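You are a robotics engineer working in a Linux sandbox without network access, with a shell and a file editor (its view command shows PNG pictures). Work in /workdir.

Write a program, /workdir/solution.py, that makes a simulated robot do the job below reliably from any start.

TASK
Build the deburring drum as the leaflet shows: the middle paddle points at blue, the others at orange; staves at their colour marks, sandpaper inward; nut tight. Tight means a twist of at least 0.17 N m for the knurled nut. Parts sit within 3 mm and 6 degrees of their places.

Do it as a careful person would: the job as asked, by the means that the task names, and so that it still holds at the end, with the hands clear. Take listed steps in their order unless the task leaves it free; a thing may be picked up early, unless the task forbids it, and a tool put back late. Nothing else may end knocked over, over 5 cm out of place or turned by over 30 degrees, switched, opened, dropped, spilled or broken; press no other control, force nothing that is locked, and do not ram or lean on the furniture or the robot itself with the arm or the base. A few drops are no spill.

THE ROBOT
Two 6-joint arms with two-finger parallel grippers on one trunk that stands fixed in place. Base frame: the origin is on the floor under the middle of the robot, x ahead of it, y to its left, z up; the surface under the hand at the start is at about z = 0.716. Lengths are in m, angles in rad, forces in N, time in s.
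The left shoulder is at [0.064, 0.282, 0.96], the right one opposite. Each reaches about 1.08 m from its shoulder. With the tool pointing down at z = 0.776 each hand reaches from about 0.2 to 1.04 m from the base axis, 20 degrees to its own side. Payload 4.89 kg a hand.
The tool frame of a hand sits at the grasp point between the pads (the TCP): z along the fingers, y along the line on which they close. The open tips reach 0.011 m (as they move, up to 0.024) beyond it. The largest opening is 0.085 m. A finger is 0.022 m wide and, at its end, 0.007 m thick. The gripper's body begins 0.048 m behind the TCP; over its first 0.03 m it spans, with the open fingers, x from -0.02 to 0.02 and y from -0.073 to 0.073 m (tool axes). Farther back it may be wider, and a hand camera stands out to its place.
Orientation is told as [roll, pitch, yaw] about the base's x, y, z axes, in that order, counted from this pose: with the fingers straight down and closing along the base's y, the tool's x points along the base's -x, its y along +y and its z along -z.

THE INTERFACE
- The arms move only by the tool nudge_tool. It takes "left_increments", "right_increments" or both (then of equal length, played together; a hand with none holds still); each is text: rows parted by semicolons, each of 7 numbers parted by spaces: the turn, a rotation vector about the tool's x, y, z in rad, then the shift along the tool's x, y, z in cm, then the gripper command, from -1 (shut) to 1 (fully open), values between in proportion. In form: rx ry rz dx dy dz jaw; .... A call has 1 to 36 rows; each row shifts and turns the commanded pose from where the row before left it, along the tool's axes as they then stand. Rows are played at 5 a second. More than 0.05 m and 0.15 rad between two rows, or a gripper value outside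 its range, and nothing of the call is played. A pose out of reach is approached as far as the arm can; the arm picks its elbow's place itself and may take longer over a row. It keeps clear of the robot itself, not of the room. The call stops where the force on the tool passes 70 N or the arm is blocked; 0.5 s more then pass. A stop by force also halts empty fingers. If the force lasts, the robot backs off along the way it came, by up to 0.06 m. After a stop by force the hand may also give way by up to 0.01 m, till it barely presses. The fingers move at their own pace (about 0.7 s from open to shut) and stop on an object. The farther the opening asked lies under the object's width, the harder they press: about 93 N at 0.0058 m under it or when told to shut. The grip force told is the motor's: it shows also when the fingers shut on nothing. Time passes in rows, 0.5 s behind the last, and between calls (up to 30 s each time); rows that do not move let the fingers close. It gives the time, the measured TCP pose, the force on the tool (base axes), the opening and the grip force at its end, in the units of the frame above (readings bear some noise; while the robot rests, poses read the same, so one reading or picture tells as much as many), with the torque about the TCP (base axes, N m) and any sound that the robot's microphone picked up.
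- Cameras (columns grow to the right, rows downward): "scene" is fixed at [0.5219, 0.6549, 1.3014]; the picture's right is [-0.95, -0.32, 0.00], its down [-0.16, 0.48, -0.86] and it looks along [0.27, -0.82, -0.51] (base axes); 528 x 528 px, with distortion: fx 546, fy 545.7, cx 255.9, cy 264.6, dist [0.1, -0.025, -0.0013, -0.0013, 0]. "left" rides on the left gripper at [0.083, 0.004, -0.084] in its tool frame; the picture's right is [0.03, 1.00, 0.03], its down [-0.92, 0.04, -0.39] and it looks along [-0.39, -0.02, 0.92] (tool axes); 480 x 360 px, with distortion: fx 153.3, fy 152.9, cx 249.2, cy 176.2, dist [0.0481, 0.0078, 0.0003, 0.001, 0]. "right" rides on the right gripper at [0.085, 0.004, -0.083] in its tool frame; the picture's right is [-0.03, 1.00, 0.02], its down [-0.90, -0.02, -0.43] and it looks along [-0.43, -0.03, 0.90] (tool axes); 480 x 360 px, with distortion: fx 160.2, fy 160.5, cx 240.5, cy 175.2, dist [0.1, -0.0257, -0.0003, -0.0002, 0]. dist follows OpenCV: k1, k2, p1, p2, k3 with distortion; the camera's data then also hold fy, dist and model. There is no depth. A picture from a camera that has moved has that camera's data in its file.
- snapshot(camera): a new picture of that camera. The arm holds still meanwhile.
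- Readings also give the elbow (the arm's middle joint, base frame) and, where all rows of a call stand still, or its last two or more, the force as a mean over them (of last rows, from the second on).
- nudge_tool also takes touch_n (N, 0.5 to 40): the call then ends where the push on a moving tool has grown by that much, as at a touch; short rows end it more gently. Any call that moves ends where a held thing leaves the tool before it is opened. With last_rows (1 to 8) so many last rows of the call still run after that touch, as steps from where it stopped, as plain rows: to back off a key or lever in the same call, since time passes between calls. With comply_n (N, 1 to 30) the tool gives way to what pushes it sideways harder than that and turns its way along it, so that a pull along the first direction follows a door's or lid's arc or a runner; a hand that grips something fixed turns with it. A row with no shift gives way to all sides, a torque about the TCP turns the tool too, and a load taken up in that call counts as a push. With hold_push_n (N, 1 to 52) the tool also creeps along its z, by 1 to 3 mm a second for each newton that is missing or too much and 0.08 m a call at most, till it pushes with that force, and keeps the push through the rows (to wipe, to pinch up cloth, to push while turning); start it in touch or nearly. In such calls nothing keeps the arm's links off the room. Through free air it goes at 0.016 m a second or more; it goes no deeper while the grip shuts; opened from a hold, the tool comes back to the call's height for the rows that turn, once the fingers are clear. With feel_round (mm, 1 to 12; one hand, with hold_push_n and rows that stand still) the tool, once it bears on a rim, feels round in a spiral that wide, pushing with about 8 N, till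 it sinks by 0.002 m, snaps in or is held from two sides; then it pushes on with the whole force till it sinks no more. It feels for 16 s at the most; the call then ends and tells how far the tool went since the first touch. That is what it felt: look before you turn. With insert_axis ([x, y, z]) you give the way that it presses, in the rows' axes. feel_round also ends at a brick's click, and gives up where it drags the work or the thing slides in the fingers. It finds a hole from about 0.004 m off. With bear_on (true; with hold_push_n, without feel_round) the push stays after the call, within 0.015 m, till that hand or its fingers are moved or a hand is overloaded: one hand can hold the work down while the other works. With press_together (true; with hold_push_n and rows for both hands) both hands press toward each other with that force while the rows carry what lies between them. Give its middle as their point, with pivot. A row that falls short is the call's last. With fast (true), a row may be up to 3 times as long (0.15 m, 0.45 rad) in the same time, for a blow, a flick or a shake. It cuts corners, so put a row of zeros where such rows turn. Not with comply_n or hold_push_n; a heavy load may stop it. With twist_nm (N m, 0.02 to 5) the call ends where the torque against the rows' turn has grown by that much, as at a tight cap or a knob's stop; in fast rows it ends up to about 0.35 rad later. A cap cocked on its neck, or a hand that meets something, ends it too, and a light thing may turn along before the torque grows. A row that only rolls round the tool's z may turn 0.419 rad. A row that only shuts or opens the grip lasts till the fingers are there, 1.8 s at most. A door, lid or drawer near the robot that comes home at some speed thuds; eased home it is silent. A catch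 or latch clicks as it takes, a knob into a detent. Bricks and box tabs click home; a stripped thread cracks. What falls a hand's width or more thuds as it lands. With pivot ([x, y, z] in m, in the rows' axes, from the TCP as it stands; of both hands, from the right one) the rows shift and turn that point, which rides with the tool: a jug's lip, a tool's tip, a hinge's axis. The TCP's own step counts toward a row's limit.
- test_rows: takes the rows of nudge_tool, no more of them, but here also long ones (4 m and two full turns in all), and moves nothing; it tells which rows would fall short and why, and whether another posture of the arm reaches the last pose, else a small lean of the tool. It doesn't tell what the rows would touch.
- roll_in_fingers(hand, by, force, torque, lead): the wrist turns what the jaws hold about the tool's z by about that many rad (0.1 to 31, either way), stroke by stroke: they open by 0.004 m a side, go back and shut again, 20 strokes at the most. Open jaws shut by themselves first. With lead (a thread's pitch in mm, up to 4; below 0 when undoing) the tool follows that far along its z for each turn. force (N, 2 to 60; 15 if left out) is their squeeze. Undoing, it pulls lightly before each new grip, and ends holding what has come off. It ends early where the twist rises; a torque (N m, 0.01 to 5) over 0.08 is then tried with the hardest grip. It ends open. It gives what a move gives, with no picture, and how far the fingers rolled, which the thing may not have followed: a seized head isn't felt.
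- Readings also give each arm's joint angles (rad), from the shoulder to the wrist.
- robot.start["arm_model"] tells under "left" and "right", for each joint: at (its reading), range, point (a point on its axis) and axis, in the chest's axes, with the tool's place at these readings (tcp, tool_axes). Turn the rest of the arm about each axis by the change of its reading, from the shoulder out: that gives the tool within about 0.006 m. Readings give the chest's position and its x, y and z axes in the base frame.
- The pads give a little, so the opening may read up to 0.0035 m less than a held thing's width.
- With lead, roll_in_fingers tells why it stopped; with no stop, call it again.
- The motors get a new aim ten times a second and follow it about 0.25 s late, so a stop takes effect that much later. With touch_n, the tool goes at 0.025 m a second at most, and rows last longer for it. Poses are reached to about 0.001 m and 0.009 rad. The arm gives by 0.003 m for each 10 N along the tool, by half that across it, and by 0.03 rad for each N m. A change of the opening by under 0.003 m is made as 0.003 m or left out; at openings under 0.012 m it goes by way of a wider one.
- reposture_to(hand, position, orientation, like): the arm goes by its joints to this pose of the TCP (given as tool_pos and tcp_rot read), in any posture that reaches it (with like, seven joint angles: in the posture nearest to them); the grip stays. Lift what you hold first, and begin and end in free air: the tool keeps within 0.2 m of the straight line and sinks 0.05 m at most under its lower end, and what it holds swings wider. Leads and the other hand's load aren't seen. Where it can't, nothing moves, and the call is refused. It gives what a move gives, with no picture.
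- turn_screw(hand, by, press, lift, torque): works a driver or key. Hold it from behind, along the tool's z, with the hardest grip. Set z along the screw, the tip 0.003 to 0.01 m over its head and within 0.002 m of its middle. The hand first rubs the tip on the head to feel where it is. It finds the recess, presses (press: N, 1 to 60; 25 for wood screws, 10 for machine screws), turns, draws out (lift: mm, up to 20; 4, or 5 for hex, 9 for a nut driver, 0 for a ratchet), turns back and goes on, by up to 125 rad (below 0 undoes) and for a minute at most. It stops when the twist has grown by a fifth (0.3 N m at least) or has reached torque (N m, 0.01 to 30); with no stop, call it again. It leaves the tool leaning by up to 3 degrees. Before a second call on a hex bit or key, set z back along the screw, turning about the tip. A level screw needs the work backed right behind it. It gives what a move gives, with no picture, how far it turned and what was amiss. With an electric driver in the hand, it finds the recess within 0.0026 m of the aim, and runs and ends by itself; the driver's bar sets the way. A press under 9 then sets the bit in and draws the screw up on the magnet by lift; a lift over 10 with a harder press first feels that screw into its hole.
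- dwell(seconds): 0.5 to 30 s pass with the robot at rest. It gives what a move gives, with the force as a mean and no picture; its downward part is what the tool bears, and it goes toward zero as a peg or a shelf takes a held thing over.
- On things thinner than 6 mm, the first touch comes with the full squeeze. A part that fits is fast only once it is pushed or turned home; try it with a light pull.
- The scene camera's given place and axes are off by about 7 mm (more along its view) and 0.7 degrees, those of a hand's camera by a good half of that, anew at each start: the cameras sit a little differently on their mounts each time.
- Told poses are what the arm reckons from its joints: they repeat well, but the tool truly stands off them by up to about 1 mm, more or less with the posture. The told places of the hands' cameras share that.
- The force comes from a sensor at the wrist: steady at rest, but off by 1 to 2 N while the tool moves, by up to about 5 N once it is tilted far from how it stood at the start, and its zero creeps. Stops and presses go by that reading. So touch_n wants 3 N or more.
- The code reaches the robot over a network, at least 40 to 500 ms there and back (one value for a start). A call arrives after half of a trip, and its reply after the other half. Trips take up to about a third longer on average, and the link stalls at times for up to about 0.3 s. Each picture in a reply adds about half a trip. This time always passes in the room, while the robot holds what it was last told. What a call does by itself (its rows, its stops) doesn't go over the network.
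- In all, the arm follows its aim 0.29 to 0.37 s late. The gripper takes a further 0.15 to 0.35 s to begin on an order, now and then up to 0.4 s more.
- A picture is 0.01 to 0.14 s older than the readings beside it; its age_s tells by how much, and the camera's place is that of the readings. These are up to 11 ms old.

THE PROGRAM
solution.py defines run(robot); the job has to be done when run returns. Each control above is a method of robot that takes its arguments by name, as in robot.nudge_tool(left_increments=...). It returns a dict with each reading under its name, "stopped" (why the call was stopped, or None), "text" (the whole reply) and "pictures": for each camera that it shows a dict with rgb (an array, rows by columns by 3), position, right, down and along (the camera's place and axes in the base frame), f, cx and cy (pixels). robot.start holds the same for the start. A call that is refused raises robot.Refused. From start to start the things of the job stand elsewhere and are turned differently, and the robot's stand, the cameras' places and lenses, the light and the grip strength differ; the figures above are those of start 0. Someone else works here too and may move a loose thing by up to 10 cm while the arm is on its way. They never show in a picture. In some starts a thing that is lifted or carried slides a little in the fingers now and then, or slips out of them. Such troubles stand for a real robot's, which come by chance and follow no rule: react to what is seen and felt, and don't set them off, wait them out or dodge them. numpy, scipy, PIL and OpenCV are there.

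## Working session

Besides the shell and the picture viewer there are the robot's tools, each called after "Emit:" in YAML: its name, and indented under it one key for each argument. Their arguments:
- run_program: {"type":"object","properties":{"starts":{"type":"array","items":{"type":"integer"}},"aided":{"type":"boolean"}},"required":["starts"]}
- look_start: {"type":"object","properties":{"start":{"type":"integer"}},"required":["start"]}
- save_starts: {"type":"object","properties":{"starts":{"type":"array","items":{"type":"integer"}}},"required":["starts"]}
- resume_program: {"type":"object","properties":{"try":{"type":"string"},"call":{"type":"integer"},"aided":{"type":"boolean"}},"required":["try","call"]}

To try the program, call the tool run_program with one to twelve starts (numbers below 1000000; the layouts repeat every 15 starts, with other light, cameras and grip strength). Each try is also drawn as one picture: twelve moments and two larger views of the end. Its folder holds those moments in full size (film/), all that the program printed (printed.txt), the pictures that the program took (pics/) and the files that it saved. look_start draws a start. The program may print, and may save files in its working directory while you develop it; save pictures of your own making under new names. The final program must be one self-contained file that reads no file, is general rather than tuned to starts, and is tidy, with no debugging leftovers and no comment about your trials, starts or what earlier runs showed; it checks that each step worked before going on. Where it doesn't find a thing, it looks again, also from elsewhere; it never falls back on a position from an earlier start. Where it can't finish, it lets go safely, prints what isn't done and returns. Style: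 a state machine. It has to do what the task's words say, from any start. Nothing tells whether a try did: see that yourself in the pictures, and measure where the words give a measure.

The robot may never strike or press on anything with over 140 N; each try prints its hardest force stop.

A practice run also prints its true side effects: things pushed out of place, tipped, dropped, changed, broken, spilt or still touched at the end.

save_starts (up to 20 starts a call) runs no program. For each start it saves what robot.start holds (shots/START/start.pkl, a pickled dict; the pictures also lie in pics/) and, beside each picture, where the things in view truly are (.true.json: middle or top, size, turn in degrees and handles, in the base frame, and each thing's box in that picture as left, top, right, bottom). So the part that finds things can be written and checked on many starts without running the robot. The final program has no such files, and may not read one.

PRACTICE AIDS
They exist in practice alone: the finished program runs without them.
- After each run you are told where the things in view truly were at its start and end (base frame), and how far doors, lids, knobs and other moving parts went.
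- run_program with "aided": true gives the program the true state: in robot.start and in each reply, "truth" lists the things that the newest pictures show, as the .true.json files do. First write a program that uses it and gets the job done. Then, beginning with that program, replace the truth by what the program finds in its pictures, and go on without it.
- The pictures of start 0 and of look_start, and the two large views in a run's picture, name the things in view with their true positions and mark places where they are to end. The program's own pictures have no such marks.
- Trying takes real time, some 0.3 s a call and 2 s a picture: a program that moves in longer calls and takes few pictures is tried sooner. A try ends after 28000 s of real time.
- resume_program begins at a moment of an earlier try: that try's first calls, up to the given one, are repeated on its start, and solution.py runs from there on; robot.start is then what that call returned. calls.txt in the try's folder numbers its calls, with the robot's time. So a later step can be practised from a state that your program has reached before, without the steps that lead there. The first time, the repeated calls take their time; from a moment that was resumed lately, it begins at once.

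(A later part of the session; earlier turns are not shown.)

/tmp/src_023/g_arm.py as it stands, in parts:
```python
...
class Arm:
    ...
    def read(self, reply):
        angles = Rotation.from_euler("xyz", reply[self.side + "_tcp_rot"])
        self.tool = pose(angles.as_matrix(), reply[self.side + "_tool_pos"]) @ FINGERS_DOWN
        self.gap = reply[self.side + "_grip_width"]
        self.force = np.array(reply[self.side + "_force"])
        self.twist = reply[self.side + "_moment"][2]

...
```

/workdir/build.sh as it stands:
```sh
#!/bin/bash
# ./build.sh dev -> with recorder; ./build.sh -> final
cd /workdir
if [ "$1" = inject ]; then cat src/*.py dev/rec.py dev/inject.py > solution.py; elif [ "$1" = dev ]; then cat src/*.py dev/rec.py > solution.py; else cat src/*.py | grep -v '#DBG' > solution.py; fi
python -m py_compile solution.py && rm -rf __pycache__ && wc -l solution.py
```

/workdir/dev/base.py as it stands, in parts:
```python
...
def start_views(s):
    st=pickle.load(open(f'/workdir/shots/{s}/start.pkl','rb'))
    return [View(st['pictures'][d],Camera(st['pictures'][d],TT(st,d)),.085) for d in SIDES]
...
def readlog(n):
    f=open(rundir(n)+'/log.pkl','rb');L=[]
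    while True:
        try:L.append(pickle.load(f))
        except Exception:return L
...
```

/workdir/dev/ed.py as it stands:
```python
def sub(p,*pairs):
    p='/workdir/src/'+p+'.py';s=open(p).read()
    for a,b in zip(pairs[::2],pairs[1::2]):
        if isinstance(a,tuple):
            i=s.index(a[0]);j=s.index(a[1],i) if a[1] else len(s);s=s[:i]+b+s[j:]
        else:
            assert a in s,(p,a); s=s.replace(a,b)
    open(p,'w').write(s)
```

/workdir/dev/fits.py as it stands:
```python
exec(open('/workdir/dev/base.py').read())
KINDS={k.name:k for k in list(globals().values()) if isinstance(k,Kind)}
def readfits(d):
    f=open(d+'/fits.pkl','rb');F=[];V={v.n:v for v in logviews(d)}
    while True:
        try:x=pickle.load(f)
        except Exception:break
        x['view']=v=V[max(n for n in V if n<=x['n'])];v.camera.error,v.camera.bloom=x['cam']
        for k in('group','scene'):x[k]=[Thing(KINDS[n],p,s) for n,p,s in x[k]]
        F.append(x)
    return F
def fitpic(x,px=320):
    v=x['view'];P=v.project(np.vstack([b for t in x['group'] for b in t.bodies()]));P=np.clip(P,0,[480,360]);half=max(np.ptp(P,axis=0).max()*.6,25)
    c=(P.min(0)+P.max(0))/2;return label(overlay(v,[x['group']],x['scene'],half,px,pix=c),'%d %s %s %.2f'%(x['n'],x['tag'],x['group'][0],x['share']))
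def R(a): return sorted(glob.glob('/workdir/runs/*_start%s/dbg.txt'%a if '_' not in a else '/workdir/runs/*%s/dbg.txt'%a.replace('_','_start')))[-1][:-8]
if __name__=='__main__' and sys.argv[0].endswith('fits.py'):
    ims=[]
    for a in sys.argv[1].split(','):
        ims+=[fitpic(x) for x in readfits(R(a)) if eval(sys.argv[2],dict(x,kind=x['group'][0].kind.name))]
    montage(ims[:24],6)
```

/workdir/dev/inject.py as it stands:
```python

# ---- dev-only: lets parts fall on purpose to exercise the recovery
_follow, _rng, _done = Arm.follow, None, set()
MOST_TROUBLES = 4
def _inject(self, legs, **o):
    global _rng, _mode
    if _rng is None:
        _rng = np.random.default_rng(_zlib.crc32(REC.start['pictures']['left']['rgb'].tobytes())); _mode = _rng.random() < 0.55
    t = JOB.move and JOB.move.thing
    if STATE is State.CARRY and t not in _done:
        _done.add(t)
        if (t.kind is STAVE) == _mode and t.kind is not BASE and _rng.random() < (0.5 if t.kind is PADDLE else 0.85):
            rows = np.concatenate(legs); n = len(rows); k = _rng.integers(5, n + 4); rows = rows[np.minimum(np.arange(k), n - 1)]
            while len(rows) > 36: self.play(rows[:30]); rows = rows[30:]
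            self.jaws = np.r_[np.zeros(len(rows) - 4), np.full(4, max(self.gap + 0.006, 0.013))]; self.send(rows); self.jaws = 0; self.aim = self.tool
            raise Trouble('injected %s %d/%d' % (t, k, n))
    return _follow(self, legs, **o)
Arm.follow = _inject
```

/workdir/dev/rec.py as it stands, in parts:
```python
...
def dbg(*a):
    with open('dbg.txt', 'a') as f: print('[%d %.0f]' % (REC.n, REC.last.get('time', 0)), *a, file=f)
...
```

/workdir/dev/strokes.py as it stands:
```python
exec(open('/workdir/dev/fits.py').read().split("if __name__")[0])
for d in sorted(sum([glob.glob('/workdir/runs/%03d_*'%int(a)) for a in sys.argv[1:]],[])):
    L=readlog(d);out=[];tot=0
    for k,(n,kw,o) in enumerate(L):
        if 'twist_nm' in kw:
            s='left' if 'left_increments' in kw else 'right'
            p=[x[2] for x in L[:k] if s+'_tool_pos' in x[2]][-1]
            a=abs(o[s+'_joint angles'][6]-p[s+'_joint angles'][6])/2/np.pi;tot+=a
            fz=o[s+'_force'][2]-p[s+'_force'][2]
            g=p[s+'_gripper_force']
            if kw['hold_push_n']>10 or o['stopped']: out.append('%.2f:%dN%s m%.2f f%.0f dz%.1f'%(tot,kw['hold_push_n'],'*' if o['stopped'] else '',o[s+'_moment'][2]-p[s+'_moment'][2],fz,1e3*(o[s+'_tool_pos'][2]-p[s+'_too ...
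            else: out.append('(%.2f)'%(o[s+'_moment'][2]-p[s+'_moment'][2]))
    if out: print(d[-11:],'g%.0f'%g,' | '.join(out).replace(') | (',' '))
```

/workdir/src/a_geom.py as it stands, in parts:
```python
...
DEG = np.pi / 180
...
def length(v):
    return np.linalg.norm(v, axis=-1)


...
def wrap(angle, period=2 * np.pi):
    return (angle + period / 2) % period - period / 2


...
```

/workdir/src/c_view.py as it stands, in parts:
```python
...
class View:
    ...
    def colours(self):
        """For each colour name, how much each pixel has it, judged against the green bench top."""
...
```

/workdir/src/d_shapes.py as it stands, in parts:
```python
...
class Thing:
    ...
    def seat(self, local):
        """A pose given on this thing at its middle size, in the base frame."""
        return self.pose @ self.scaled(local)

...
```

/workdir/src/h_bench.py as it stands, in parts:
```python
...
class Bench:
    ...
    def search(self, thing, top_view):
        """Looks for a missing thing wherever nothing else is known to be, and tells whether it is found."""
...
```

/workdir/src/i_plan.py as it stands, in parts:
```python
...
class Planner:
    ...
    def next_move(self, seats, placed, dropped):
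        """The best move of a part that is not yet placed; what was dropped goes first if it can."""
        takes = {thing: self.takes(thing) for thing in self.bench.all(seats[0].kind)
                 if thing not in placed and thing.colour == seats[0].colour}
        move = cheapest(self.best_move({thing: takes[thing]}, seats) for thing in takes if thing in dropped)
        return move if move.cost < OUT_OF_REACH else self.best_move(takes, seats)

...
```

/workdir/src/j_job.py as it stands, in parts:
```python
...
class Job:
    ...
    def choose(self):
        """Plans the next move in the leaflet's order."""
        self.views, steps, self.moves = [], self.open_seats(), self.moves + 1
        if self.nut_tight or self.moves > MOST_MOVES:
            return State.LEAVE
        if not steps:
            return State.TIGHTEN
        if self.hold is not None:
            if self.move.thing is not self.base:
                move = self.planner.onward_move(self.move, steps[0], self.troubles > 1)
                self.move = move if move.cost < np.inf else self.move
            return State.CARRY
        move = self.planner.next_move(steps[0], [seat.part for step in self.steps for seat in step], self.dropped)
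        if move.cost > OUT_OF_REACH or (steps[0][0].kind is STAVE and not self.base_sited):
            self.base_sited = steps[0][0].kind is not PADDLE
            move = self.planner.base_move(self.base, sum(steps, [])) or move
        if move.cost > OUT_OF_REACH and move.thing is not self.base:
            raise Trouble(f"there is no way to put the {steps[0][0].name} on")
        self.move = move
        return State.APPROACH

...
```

View /workdir/v/a.png

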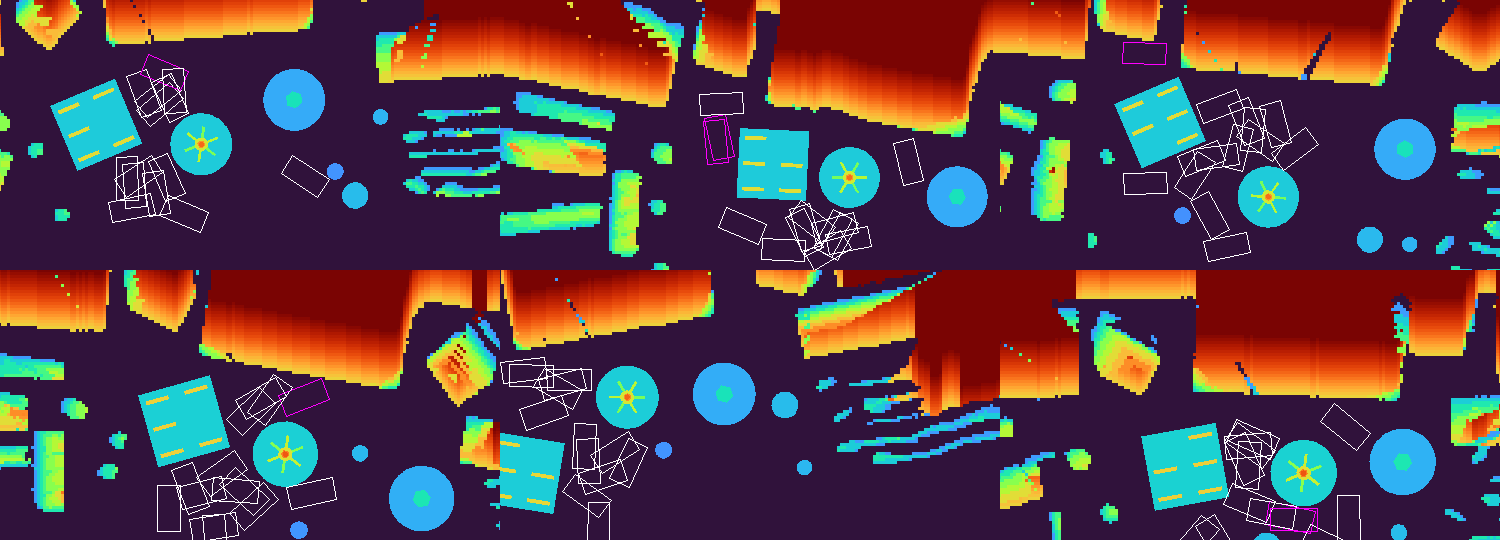

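```bash
cd /workdir && export OMP_NUM_THREADS=1 OPENBLAS_NUM_THREADS=1 && cat > /tmp/e1.py <<'EOF'
exec(open('/workdir/dev/ed.py').read())
sub('j_job','''        move = self.planner.next_move(steps[0], [seat.part for step in self.steps for seat in step], self.dropped)
''','''        move = self.planner.next_move(steps[0], [seat.part for seat in sum(self.steps, [])], self.dropped)
''')
EOF
python /tmp/e1.py; sed -i 's/_mode = _rng.random() < 0.55/_mode = _rng.random() < 0.7/' dev/inject.py; ./build.sh inject; rm -rf runs/00[1-9]_* runs/01[0-4]_*; python - <<'EOF'
exec(open('/workdir/dev/base.py').read())
v=start_views(0)[0];print({k:x.dtype for k,x in v.colours.items()},v.free.dtype)
EOF
```

```text
2122 solution.py
{'bench': dtype('float32'), 'other': dtype('float32'), 'grey': dtype('float32'), 'cream': dtype('float32'), 'dark': dtype('float32'), 'red': dtype('float32'), 'orange': dtype('float32'), 'blue': dtype('float32'), 'stave': dtype('float32')} float32
```

Emit:
run_program:
  starts: [61,62,64,66,56,57,59]
  aided: true

```text
start 61: the program ran to its end; ended at 679 s after 249 calls; force stops 0; side effects: none; picture: runs/026_start61/film.png
truly, at the start (base frame, m): drum base middle [0.871, -0.034, 0.791], turned -125.0 degrees; sanding stave middle [0.843, 0.194, 0.764], turned 113.0 degrees; sanding stave middle [0.937, 0.234, 0.764], turned 113.0 degrees; sanding stave middle [0.919, 0.145, 0.764], turned -67.0 degrees; sanding stave middle [0.89, 0.214, 0.764], turned -67.0 degrees; sanding stave middle [0.872, 0.125, 0.764], turned 113.0 degrees; sanding stave middle [0.966, 0.165, 0.764], turned 113.0 degrees; drum paddle middle [0.756, 0.208, 0.726], turned -178.0 degrees; drum paddle middle [0.702, -0.001, 0.726], turned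 -74.0 degrees; drum paddle middle [0.694, -0.13, 0.726], turned -83.0 degrees; drum end disc middle [0.851, -0.31, 0.729], turned -120.0 degrees; ball bearing middle [0.719, 0.135, 0.72], turned 53.0 degrees; drive pulley middle [0.671, -0.239, 0.723], turned 72.0 degrees; knurled nut middle [0.661, -0.319, 0.723], turned -87.0 degrees; thumb nut middle [0.67, 0.317, 0.723], turned -75.0 degrees; press punch middle [0.732, 0.395, 0.744], turned -97.0 degrees
truly, at the end (base frame, m): drum base middle [0.788, 0.024, 0.791], turned -125.0 degrees; sanding stave middle [0.825, -0.002, 0.764], turned 55.0 degrees; sanding stave middle [0.937, 0.234, 0.764], turned 113.0 degrees; sanding stave middle [0.919, 0.145, 0.764], turned -67.0 degrees; sanding stave middle [0.89, 0.214, 0.764], turned -67.0 degrees; sanding stave middle [0.875, 0.126, 0.764], turned 113.0 degrees; sanding stave middle [0.966, 0.165, 0.764], turned 113.0 degrees; drum paddle middle [0.794, 0.019, 0.787], turned -125.0 degrees; drum paddle middle [0.787, 0.016, 0.766], turned 175.0 degrees; drum paddle middle [0.788, 0.031, 0.746], turned -4.0 degrees; drum end disc middle [0.851, -0.31, 0.729], turned -120.0 degrees; ball bearing middle [0.719, 0.135, 0.72], turned 53.0 degrees; drive pulley middle [0.671, -0.239, 0.723], turned 72.0 degrees; knurled nut middle [0.661, -0.319, 0.723], turned -87.0 degrees; blue plug middle [0.607, -0.417, 0.72], turned -7.0 degrees; black plug middle [0.657, -0.454, 0.721], turned -7.0 degrees

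start 62: the program ran to its end; ended at 791 s after 299 calls; force stops 0; side effects: none; picture: runs/026_start62/film.png
truly, at the start (base frame, m): drum base middle [0.781, -0.075, 0.802], turned -97.0 degrees; sanding stave middle [0.783, 0.155, 0.772], turned 106.0 degrees; sanding stave middle [0.888, 0.184, 0.772], turned 106.0 degrees; sanding stave middle [0.857, 0.093, 0.772], turned -74.0 degrees; sanding stave middle [0.836, 0.17, 0.772], turned -74.0 degrees; sanding stave middle [0.805, 0.078, 0.772], turned -76.0 degrees; sanding stave middle [0.91, 0.107, 0.772], turned 106.0 degrees; drum paddle middle [0.677, 0.123, 0.732], turned -100.0 degrees; drum paddle middle [0.636, -0.006, 0.732], turned -143.0 degrees; drum paddle middle [0.677, -0.214, 0.732], turned -18.0 degrees; drum end disc middle [0.692, -0.344, 0.736], turned -80.0 degrees; ball bearing middle [0.629, -0.098, 0.726], turned -114.0 degrees; drive pulley middle [0.552, -0.29, 0.729], turned -62.0 degrees; knurled nut middle [0.783, -0.221, 0.729], turned -113.0 degrees; red plug middle [0.564, -0.376, 0.725], turned -39.0 degrees; black plug middle [0.589, -0.478, 0.726], turned 7.0 degrees
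truly, at the end (base frame, m): drum base middle [0.784, -0.074, 0.802], turned -98.0 degrees; sanding stave middle [0.754, -0.111, 0.772], turned 142.0 degrees; sanding stave middle [0.889, 0.185, 0.772], turned 106.0 degrees; sanding stave middle [0.915, 0.034, 0.724], turned -91.0 degrees; sanding stave middle [0.836, 0.17, 0.772], turned -74.0 degrees; sanding stave middle [0.767, -0.029, 0.772], turned -158.0 degrees; sanding stave middle [0.913, 0.109, 0.772], turned 106.0 degrees; drum paddle middle [0.781, -0.066, 0.797], turned 22.0 degrees; drum paddle middle [0.79, -0.067, 0.775], turned -38.0 degrees; drum paddle middle [0.793, -0.075, 0.753], turned -98.0 degrees; drum end disc middle [0.692, -0.344, 0.736], turned -80.0 degrees; ball bearing middle [0.629, -0.098, 0.726], turned -114.0 degrees; drive pulley middle [0.552, -0.29, 0.729], turned -62.0 degrees; knurled nut middle [0.783, -0.221, 0.729], turned -113.0 degrees; blue plug middle [0.518, -0.475, 0.725], turned -39.0 degrees; black plug middle [0.589, -0.478, 0.726], turned 7.0 degrees

start 64: the program ran to its end; ended at 1587 s after 620 calls; force stops 0; side effects: none; picture: runs/026_start64/film.png
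truly, at the start (base frame, m): drum base middle [0.892, 0.243, 0.793], turned 120.0 degrees; sanding stave middle [0.698, 0.498, 0.765], turned 81.0 degrees; sanding stave middle [0.75, 0.489, 0.765], turned 81.0 degrees; sanding stave middle [0.789, 0.405, 0.765], turned -99.0 degrees; sanding stave middle [0.738, 0.414, 0.765], turned 82.0 degrees; sanding stave middle [0.686, 0.422, 0.765], turned -99.0 degrees; sanding stave middle [0.802, 0.481, 0.765], turned 81.0 degrees; drum paddle middle [0.761, 0.285, 0.726], turned -174.0 degrees; drum paddle middle [0.71, 0.14, 0.726], turned -138.0 degrees; drum paddle middle [0.704, 0.049, 0.726], turned 144.0 degrees; drum end disc middle [0.902, 0.051, 0.73], turned -103.0 degrees; ball bearing middle [0.79, 0.172, 0.72], turned -99.0 degrees; drive pulley middle [0.88, -0.07, 0.724], turned 41.0 degrees; knurled nut middle [0.755, -0.109, 0.723], turned -87.0 degrees; thumb nut middle [0.62, 0.521, 0.723], turned -135.0 degrees; press punch middle [0.622, 0.627, 0.74], turned -77.0 degrees
truly, at the end (base frame, m): drum base middle [0.898, 0.247, 0.793], turned 133.0 degrees; sanding stave middle [0.943, 0.234, 0.765], turned -106.0 degrees; sanding stave middle [0.909, 0.202, 0.765], turned 14.0 degrees; sanding stave middle [0.865, 0.215, 0.765], turned -47.0 degrees; sanding stave middle [0.854, 0.26, 0.765], turned -107.0 degrees; drum paddle middle [0.906, 0.244, 0.747], turned -107.0 degrees; drum end disc middle [0.899, 0.247, 0.816], turned -106.0 degrees; drive pulley middle [0.898, 0.247, 0.847], turned 132.0 degrees; knurled nut middle [0.898, 0.247, 0.863], turned 38.0 degrees; press punch middle [0.622, 0.627, 0.74], turned -77.0 degrees; press punch middle [0.655, 0.635, 0.74], turned -77.0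 degrees; thumb nut middle [0.62, 0.521, 0.723], turned -135.0 degrees; press punch middle [0.689, 0.643, 0.74], turned -77.0 degrees; punch rack middle [0.672, 0.639, 0.727], turned -77.0 degrees; press punch middle [0.722, 0.651, 0.74], turned -77.0 degrees; punch holder middle [0.587, 0.84, 0.722], turned -53.0 degrees

start 66: the program ran to its end; ended at 1326 s after 505 calls; force stops 0; side effects: none; picture: runs/026_start66/film.png
truly, at the start (base frame, m): drum base middle [0.744, -0.11, 0.801], turned 22.0 degrees; sanding stave middle [0.764, 0.09, 0.771], turned -80.0 degrees; sanding stave middle [0.71, 0.08, 0.771], turned 99.0 degrees; sanding stave middle [0.819, 0.1, 0.771], turned -80.0 degrees; sanding stave middle [0.695, 0.159, 0.771], turned -80.0 degrees; sanding stave middle [0.804, 0.179, 0.771], turned -81.0 degrees; sanding stave middle [0.75, 0.169, 0.771], turned -80.0 degrees; drum paddle middle [0.599, 0.132, 0.73], turned 98.0 degrees; drum paddle middle [0.596, -0.25, 0.73], turned -88.0 degrees; drum paddle middle [0.586, -0.134, 0.73], turned -56.0 degrees; drum end disc middle [0.767, -0.306, 0.733], turned -157.0 degrees; ball bearing middle [0.569, -0.352, 0.723], turned 76.0 degrees; drive pulley middle [0.597, -0.033, 0.727], turned 119.0 degrees; knurled nut middle [0.625, -0.299, 0.726], turned -63.0 degrees; black plug middle [0.661, -0.408, 0.724], turned -35.0 degrees; press punch middle [0.539, 0.351, 0.745], turned -82.0 degrees
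truly, at the end (base frame, m): drum base middle [0.745, -0.106, 0.801], turned 21.0 degrees; sanding stave middle [0.726, -0.06, 0.771], turned -159.0 degrees; sanding stave middle [0.696, -0.098, 0.771], turned -98.0 degrees; sanding stave middle [0.714, -0.144, 0.771], turned 141.0 degrees; sanding stave middle [0.775, -0.067, 0.771], turned 141.0 degrees; sanding stave middle [0.793, -0.113, 0.771], turned 81.0 degrees; sanding stave middle [0.762, -0.151, 0.771], turned -159.0 degrees; drum paddle middle [0.741, -0.098, 0.796], turned 25.0 degrees; drum paddle middle [0.736, -0.105, 0.773], turned 87.0 degrees; drum paddle middle [0.739, -0.113, 0.751], turned 141.0 degrees; drum end disc middle [0.745, -0.106, 0.824], turned -159.0 degrees; knurled nut middle [0.745, -0.106, 0.874], turned -6.0 degrees; punch holder middle [0.539, 0.533, 0.725], turned -92.0 degrees; blue plug middle [0.569, -0.499, 0.723], turned -11.0 degrees; red plug middle [0.609, -0.459, 0.723], turned 1.0 degrees; press punch middle [0.539, 0.351, 0.745], turned -82.0 degrees

start 56: the program ran to its end; ended at 1533 s after 611 calls; force stops 0; side effects: none; picture: runs/026_start56/film.png
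truly, at the start (base frame, m): drum base middle [0.82, 0.026, 0.801], turned -77.0 degrees; sanding stave middle [0.921, 0.215, 0.773], turned -126.0 degrees; sanding stave middle [0.839, 0.275, 0.773], turned 52.0 degrees; sanding stave middle [0.882, 0.335, 0.773], turned -126.0 degrees; sanding stave middle [0.965, 0.275, 0.773], turned -126.0 degrees; sanding stave middle [0.88, 0.245, 0.773], turned -126.0 degrees; sanding stave middle [0.924, 0.305, 0.773], turned 54.0 degrees; drum paddle middle [0.759, 0.282, 0.736], turned 39.0 degrees; drum paddle middle [0.707, 0.187, 0.736], turned 7.0 degrees; drum paddle middle [0.773, -0.114, 0.736], turned -109.0 degrees; drum end disc middle [0.88, -0.212, 0.739], turned -84.0 degrees; ball bearing middle [0.9, -0.079, 0.73], turned 61.0 degrees; drive pulley middle [0.65, -0.256, 0.733], turned 99.0 degrees; knurled nut middle [0.662, -0.077, 0.733], turned 8.0 degrees; red plug middle [0.679, -0.317, 0.73], turned -30.0 degrees; blue plug middle [0.651, -0.373, 0.73], turned 26.0 degrees
truly, at the end (base frame, m): drum base middle [0.825, 0.01, 0.801], turned -52.0 degrees; sanding stave middle [0.831, -0.034, 0.773], turned -172.0 degrees; sanding stave middle [0.789, -0.017, 0.773], turned 128.0 degrees; sanding stave middle [0.783, 0.027, 0.773], turned 68.0 degrees; drum end disc middle [0.824, 0.01, 0.822], turned -52.0 degrees; drive pulley middle [0.824, 0.01, 0.852], turned -50.0 degrees; knurled nut middle [0.825, 0.01, 0.868], turned -118.0 degrees; punch holder middle [0.714, 0.627, 0.731], turned -83.0 degrees; press punch middle [0.746, 0.446, 0.752], turned -75.0 degrees; thumb nut middle [0.686, 0.4, 0.733], turned -91.0 degrees; blue plug middle [0.651, -0.373, 0.73], turned 26.0 degrees;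 press punch middle [0.782, 0.456, 0.752], turned -75.0 degrees

start 57: the program ran to its end; ended at 741 s after 305 calls; force stops 0; side effects: none; picture: runs/026_start57/film.png
truly, at the start (base frame, m): drum base middle [0.833, 0.175, 0.794], turned 168.0 degrees; sanding stave middle [0.775, 0.359, 0.767], turned 113.0 degrees; sanding stave middle [0.683, 0.32, 0.767], turned 113.0 degrees; sanding stave middle [0.701, 0.406, 0.767], turned 113.0 degrees; sanding stave middle [0.729, 0.339, 0.767], turned 113.0 degrees; sanding stave middle [0.747, 0.426, 0.767], turned 113.0 degrees; sanding stave middle [0.655, 0.387, 0.767], turned 113.0 degrees; drum paddle middle [0.677, 0.189, 0.73], turned -104.0 degrees; drum paddle middle [0.764, -0.125, 0.73], turned 129.0 degrees; drum paddle middle [0.647, 0.019, 0.73], turned 90.0 degrees; drum end disc middle [0.839, -0.001, 0.734], turned 88.0 degrees; ball bearing middle [0.72, 0.002, 0.725], turned 6.0 degrees; drive pulley middle [0.593, 0.129, 0.728], turned -4.0 degrees; knurled nut middle [0.853, -0.102, 0.728], turned 165.0 degrees; thumb nut middle [0.505, 0.438, 0.728], turned -41.0 degrees; press punch middle [0.594, 0.53, 0.745], turned -46.0 degrees
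truly, at the end (base frame, m): drum base middle [0.835, 0.178, 0.794], turned 167.0 degrees; sanding stave middle [0.826, 0.135, 0.767], turned -13.0 degrees; sanding stave middle [0.912, 0.196, 0.729], turned -169.0 degrees; sanding stave middle [0.803, 0.207, 0.767], turned 47.0 degrees; sanding stave middle [0.794, 0.165, 0.767], turned 108.0 degrees; sanding stave middle [0.877, 0.191, 0.767], turned -72.0 degrees; sanding stave middle [0.868, 0.148, 0.767], turned -132.0 degrees; drum paddle middle [0.83, 0.183, 0.75], turned 47.0 degrees; drum paddle middle [0.834, 0.171, 0.79], turned 167.0 degrees; drum paddle middle [0.828, 0.176, 0.77], turned 107.0 degrees; drum end disc middle [0.839, -0.001, 0.734], turned 88.0 degrees; ball bearing middle [0.72, 0.002, 0.725], turned 6.0 degrees; drive pulley middle [0.593, 0.129, 0.728], turned -4.0 degrees; knurled nut middle [0.853, -0.102, 0.728], turned 165.0 degrees; press punch middle [0.594, 0.53, 0.745], turned -46.0 degrees; press punch middle [0.619, 0.554, 0.745], turned -46.0 degrees

start 59: the program ran to its end; ended at 384 s after 128 calls; force stops 0; side effects: none; picture: runs/026_start59/film.png
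truly, at the start (base frame, m): drum base middle [0.873, -0.065, 0.794], turned 85.0 degrees; sanding stave middle [0.808, 0.144, 0.766], turned 98.0 degrees; sanding stave middle [0.819, 0.069, 0.766], turned 98.0 degrees; sanding stave middle [0.86, 0.152, 0.766], turned 98.0 degrees; sanding stave middle [0.911, 0.159, 0.766], turned 98.0 degrees; sanding stave middle [0.871, 0.076, 0.766], turned 98.0 degrees; sanding stave middle [0.922, 0.084, 0.766], turned -81.0 degrees; drum paddle middle [0.669, -0.297, 0.728], turned 156.0 degrees; drum paddle middle [0.62, 0.016, 0.728], turned 146.0 degrees; drum paddle middle [0.728, -0.019, 0.728], turned -39.0 degrees; drum end disc middle [0.883, -0.243, 0.731], turned -58.0 degrees; ball bearing middle [0.751, -0.122, 0.722], turned -138.0 degrees; drive pulley middle [0.646, 0.184, 0.725], turned -140.0 degrees; knurled nut middle [0.722, 0.126, 0.725], turned 172.0 degrees; red plug middle [0.696, -0.357, 0.722], turned 28.0 degrees; press punch middle [0.688, 0.443, 0.741], turned -72.0 degrees
truly, at the end (base frame, m): drum base middle [0.729, -0.007, 0.794], turned 85.0 degrees; sanding stave middle [0.808, 0.144, 0.766], turned 98.0 degrees; sanding stave middle [0.819, 0.069, 0.766], turned 98.0 degrees; sanding stave middle [0.86, 0.152, 0.766], turned 98.0 degrees; sanding stave middle [0.911, 0.159, 0.766], turned 98.0 degrees; sanding stave middle [0.871, 0.076, 0.766], turned 98.0 degrees; sanding stave middle [0.922, 0.084, 0.766], turned -81.0 degrees; drum paddle middle [0.779, -0.137, 0.728], turned 178.0 degrees; drum paddle middle [0.737, -0.008, 0.769], turned -95.0 degrees; drum paddle middle [0.733, -0.001, 0.748], turned -35.0 degrees; drum end disc middle [0.883, -0.243, 0.731], turned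 -58.0 degrees; ball bearing middle [0.751, -0.122, 0.722], turned -138.0 degrees; drive pulley middle [0.646, 0.184, 0.725], turned -140.0 degrees; knurled nut middle [0.722, 0.126, 0.725], turned 172.0 degrees; punch holder middle [0.618, 0.58, 0.723], turned -82.0 degrees; thumb nut middle [0.63, 0.419, 0.725], turned -136.0 degrees
```

```bash
cd /workdir && export OMP_NUM_THREADS=1 OPENBLAS_NUM_THREADS=1 && cat > dev/story.py <<'EOF'
import sys,glob,re
for d in sorted(sum([glob.glob('/workdir/runs/%03d_*'%int(a)) for a in sys.argv[1:]],[])):
    out=[]
    for l in open(d+'/dbg.txt').read().split('\n'):
        n=l[1:].split(' ')[0];w=None
        if 'MOVE' in l:
            m=re.search(r'MOVE (.*) -> (.*) (\w+) lean (\S+) cost (\S+)',l);k=m[1].split()[-1][:2];w='%s%s%s'%(k if m[2] else k.upper(),m[3][0].upper(),m[4])+('c%.0f'%float(m[5]) if float(m[5])>4 else '')
        elif 'TROUBLE injected' in l: w='\n    inj@'+n
        elif 'TROUBLE' in l: w='!'+re.sub(r'stopped in row \d+ |the ','',l.split('TROUBLE ')[1])[:40]
        elif 'NOTE fallen' in l:
            m=re.search(r'(\d\.\d\d) \[.*?\](?: ERR \[(.*)\]( tilt (\d+))?)?',l);e=sum(float(x)**2 for x in (m[2] or '999').split()[:3])**.5;w='f%s/t%s'%(m[1][1:],m[4] or 0)+('/e%.0f'%e if e>2.5 else '')
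        elif 'NOTE' in l: w='<%s>'%l.split('NOTE ')[1]
        else:
            m=re.search(r'  (held|seated) .*ERR \[(.*)\]( tilt (\d+))?',l)
            if m and max(abs(float(x)) for x in m[2].split()[:3])>2.8: w='%s[%s]'%(m[1][0],m[2])
        if w and (not out or w!=out[-1].split('@')[0]): out.append(w+('@'+n if w[0]=='!' else ''))
    print(d.split('/')[-1].replace('start','')+':',' '.join(out)[:1200],'|',open(d+'/printed.txt').read().strip().split('\n')[-1][:45])
EOF
python dev/story.py 26
```

```text
026_56: paL45 paL35 stL-38 
    inj@96 f.93/t41 f.92/t41 stL-46 stL25 
    inj@142 f.86/t0 f.87/t0 stL38 stL25 
    inj@189 f.93/t90 STL45c9 stL25 stL38 
    inj@252 f.88/t106 f.85/t106 STL60c8 !(left hand): held thing left tool@288 f.87/t90 f.86/t90 stL45c6 !(left hand): held thing left tool@318 f.84/t90 f.85/t90 STL45c8 stL38 stL46 
    inj@382 f.91/t0 f.88/t0 f.92/t0 stR46 <sunk 0.2> stL38 
    inj@450 f.95/t180 f.97/t180 stL38 diR15 beR15 puR15 nuR15 | The drum is built and its nut is tight.
026_57: paL35 stL38 
    inj@92 f.92/t90 f.95/t90 stL-60c8 stL46 
    inj@139 f.90/t0/e4 f.91/t0/e4 stL38 h[-0.4 0.3 -4.2 0.3] h[0.7 0.2 -4.7 0.4] stL-38 !rack is not where it was@180 stL-38 
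    inj@191 f.91/t90 f.95/t90 stL65c6 stL38 stL-30 
    inj@274 f.84/t90 f.87/t90 !there is no way to put blue stave on@296 | Not done: the blue stave is not on; the end d
026_59: paR52 paR35 
    inj@57 f.78/t180/e16 f.88/t180/e17 paL35 BAR15c10 !there is no way to put upper paddle on@115 | Not done: the upper paddle is not on; the ora
026_61: paR45 paR35 paL35 BAR15c9 stL38 
    inj@114 f.92/t90 stR60c6 stL38 
    inj@162 f.90/t4 f.94/t4 f.85/t4 !dropped orange stave is nowhere to be se@192 f.91/t4 f.66/t4/e5 f.91/t4 !dropped orange stave is nowhere to be se@220 f.89/t4 f.91/t4 f.88/t4 !dropped orange stave is nowhere to be se@248 | Not done: the orange stave is not on; the ora
026_62: paR52 paR35 paL35 stL38 
    inj@96 f.86/t90/e3 f.85/t90 stL38 
    inj@127 f.89/t90 f.74/t90 STL-65c11 stL38 <sunk 0.1> stL30 
    inj@197 f.64/t86/e3 f.80/t86 STL115c18 STL45c8 stR30 !there is no way to put orange stave on@270 f.88/t90 f.87/t90 !there is no way to put orange stave on@290 | Not done: the orange stave is not on; the blu
026_64: paL52 paL35 stL38 
    inj@97 f.93/t90 f.97/t90 stL38 
    inj@143 f.92/t90/e3 f.93/t90 STL65c9 stL38 h[0.4 -0.5 7.6 -0.5] stL-38 
    inj@207 f.90/t90 f.88/t90 stL45c6 stL38 
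    inj@254 f.87/t90 STL65c8 stL30 stL38 
    inj@318 f.98/t0 f.78/t0 stL25 stL-30 
    inj@365 f.93/t90/e3 f.88/t90/e3 STL45c9 !(left hand): held thing left tool@394 f.95/t90/e3 f.82/t90 STL-30c9 <sunk -1.1> stL-30 diL15 beL15 !fingers did not close on bearing@484 beL15 !(left hand): held thing left tool@497 f.93/t0 f.95/t0 beL15 puL30 nuL15 | The drum is built and its nut is tight.
026_66: paR52 paR35 stR25 
    inj@99 f.18/t90/e86 f.84/t90 stL45c5 stR30 
    inj@147 f.74/t76/e3 f.89/t76 stR65c5 stL38 
    inj@196 f.92/t106 f.94/t106 stL-46 stL30 
    inj@242 f.97/t0 stL30 stR25 
    inj@290 f.86/t90 f.68/t90 STL60c8 stR38 stR25 
    inj@356 f.79/t90/e13 f.93/t90 stL-30 diR0 beR0 puR0 nuR0 | The drum is built and its nut is tight.
```

```bash
cd /workdir && export OMP_NUM_THREADS=1 OPENBLAS_NUM_THREADS=1 && python dev/strokes.py 26; cat > /tmp/t3.py <<'EOF'
exec(open('/workdir/dev/base.py').read())
for d in sorted(glob.glob('/workdir/runs/02[2356]_*')):
    L=readlog(d);hist={};st={};by=[]
    for k,(n,kw,o) in enumerate(L):
        T=o.get('truth') or [];b=[t for t in T if t['name']=='drum base']
        if not b: continue
        b=b[0]
        if not by or abs(by[-1][1]-b['yaw'])>3: by.append((k,b['yaw']))
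        for t in T:
            dv=np.array(t['centre'])-b['centre']
            if t['name']=='drum paddle' and length(dv[:2])<.011 and dv[2]<0.002:
                h=hist.setdefault(round((dv[2]+.046)/.021),[]);e=round(wrap(t['yaw']-b['yaw'],60))
                if not h or abs(h[-1]-e)>1:h.append(e)
            if t['name']=='sanding stave' and length(dv[:2])<.05 and dv[2]<-.02 and (t['tilt']<5 or t['tilt']>175):
                a=np.arctan2(dv[1],dv[0])/DEG;st[round((a-b['yaw']+30)/60)%6]='%d/%d'%(abs(wrap(t['yaw']+90-a,360)),t['tilt'])
    if '026' in d or any(abs(x)>2 for h in hist.values() for x in h): print(d[-11:],list(hist.values()),[s for s in st.values() if len(s)>3],by)
EOF
python /tmp/t3.py; sed -n '/^\[2[2-7][0-9] /p' runs/026_start62/dbg.txt | grep -v cand | cut -c1-150 | head -40
```

```text
026_start56 g55 (0.02 0.06 0.03 0.04 0.04 0.03 0.05) | 6.91:4N* m-0.09 f-1 dz-0.7 | 6.93:24N* m-0.16 f1 dz0.0
026_start64 g38 (-0.01 0.03 0.04 0.03 0.00 0.03) | 5.58:4N* m-0.01 f1 dz-0.2 | 5.61:24N* m-0.08 f-0 dz-6.2 | 5.64:20N* m-0.15 f-0 dz-3.3
026_start66 g77 (0.02 0.01 0.01 0.05 0.04 0.04) | 6.10:4N* m-0.09 f0 dz-0.9 | 6.16:24N* m-0.13 f3 dz-0.1
022_start45 [[0], [-5, -3], [0]] [] [(0, -67.0)]
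023_start50 [[0], [0], [-5, 1]] [] [(0, 81.0), (85, 77.0), (329, 73.0), (347, 66.0), (352, 61.0)]
023_start52 [[0], [0], [3]] [] [(0, 113.0)]
025_start53 [[0], [-1, 1], [-4, -2]] [] [(0, -47.0), (409, -51.0)]
026_start56 [[0], [0, 3], [0, 2]] ['179/180', '179/180'] [(0, -77.0), (420, -63.0), (610, -52.0)]
026_start57 [[0], [0], [-1]] ['178/180'] [(0, 168.0)]
026_start59 [[0], [0]] [] [(0, 85.0)]
026_start61 [[1], [0], [0]] ['179/180'] [(0, -125.0)]
026_start62 [[0], [0], [0]] ['178/180'] [(0, -97.0)]
026_start64 [[0], [0], [-1]] ['178/180', '179/180', '179/180', '179/180'] [(0, 120.0), (619, 133.0)]
026_start66 [[0], [1, 6], [0, 3]] ['178/180', '179/180', '178/180', '178/180'] [(0, 22.0)]
[224 570]   locate orange stave 0.79 [0.8 0.3 0.0 -0.0 0.1 -0.0] ERR [1.2 0.6 1.8 179.6] tilt 86
[227 577]   held orange stave 0.53 [-0.7 -0.5 -0.1 -0.0 -0.0 -0.0] ERR [0.8 -0.0 1.4 -179.5] tilt 86
[230 585]   held orange stave 0.62 [0.4 -0.0 -0.0 0.0 0.0 0.0] ERR [0.0 0.7 1.9 -179.1] tilt 90
[233 595] try high 2.3 [0.774 0.3  ] [0.2 0.3 0. ]
[233 595] RELEASE
[237 600]   locate orange stave 0.89 [0.7 0.6 0.0 -0.0 0.0 0.0] ERR [0.2 0.1 -0.5 -180.0] tilt 90
[237 600] MOVE orange stave ->  left lean 45 cost 7.5 cpu 58
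[240 609]   locate orange stave 0.89 [1.4 -0.2 0.0 -0.0 -0.0 0.0] ERR [1.5 -0.0 -0.5 -180.0] tilt 90
[243 616]   held orange stave 0.80 [0.4 -0.0 0.7 -0.2 -0.0 -0.0] ERR [1.0 0.5 0.0 180.0] tilt 90
[246 625]   held orange stave 0.91 [-0.1 -0.0 0.1 0.6 -0.0 -0.0] ERR [0.8 -0.2 -1.4 180.0]
[246 625]   locate rack 0.91 [-0.7 0.8 0.0 0.0 0.0 0.1] ERR [0.3 1.1 0.0 -0.1]
[249 638] try high -0.6 [-0.144 -0.214] [ 0.1 -1.9  2.1]
[249 638] RELEASE
[253 643]   locate rack 0.89 [0.1 0.0 0.0 0.0 -0.0 -0.2] ERR [0.4 0.1 0.0 -0.4]
[253 643] MOVE orange stave -> orange stave right lean 30 cost 0.4 cpu 60
[257 660]   locate rack 0.93 [0.5 0.5 0.0 0.0 -0.0 0.2] ERR [0.9 0.6 0.0 -0.1]
[260 666]   held orange stave 0.55 [0.1 -0.3 -0.0 -0.0 -0.0 -0.0] ERR [-0.5 0.2 -0.2 -0.2]
[263 676]   held orange stave 0.64 [0.1 -0.0 -0.0 0.0 0.0 -0.0] ERR [1.2 0.0 -0.7 0.5] tilt 1
[263 676]   locate base 0.88 [0.2 -0.8 0.0 -0.0 -0.0 0.2] ERR [0.9 0.0 -0.4 -0.2]
[266 688] try high 0.1 [-0.834  0.4  ] [-1.7 -0.3  2. ]
[266 688] RELEASE
[270 694]   locate base 0.92 [-0.5 0.0 0.0 -0.0 -0.0 0.0] ERR [0.4 0.0 -0.4 -0.1]
[270 694]   seated stave 0.89 [0.3 0.6 0.2 0.2 -0.1 0.1] ERR [0.9 -0.3 0.2 -0.1]
[270 694] TROUBLE there is no way to put the orange stave on
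[270 694] RECOVER
[274 710]   locate base 0.88 [0.1 0.6 0.0 0.0 -0.0 -0.3] ERR [0.5 0.7 -0.4 -0.4]
[274 710]   locate rack 0.85 [-0.3 -0.6 0.0 -0.0 -0.0 -0.1] ERR [0.6 -0.1 0.0 -0.2]
[274 710]   locate end disc 0.96 [0.2 -0.0 0.0 -0.0 0.0 0.4] ERR [0.8 0.3 -1.1 0.6]
[274 710]   locate pulley 0.85 [-0.0 -0.4 0.0 -0.0 0.0 -1.6] ERR [0.7 0.2 -0.1 0.1]
[274 710]   locate bearing 0.94 [0.4 0.0 0.0 0.0 0.0 -0.0] ERR [0.7 0.0 -0.8 -0.0]
[274 710]   locate nut 0.93 [-0.1 -0.2 0.0 -0.0 -0.0 -0.0] ERR [0.1 0.3 -0.7 -0.0]
[274 710]   locate orange stave 0.50 [0.5 -0.6 0.0 0.2 1.1 -0.0] ERR [1.4 0.6 1.0 1.1] tilt 90
[274 710] missing ['orange stave']
[274 710] SEEK
```

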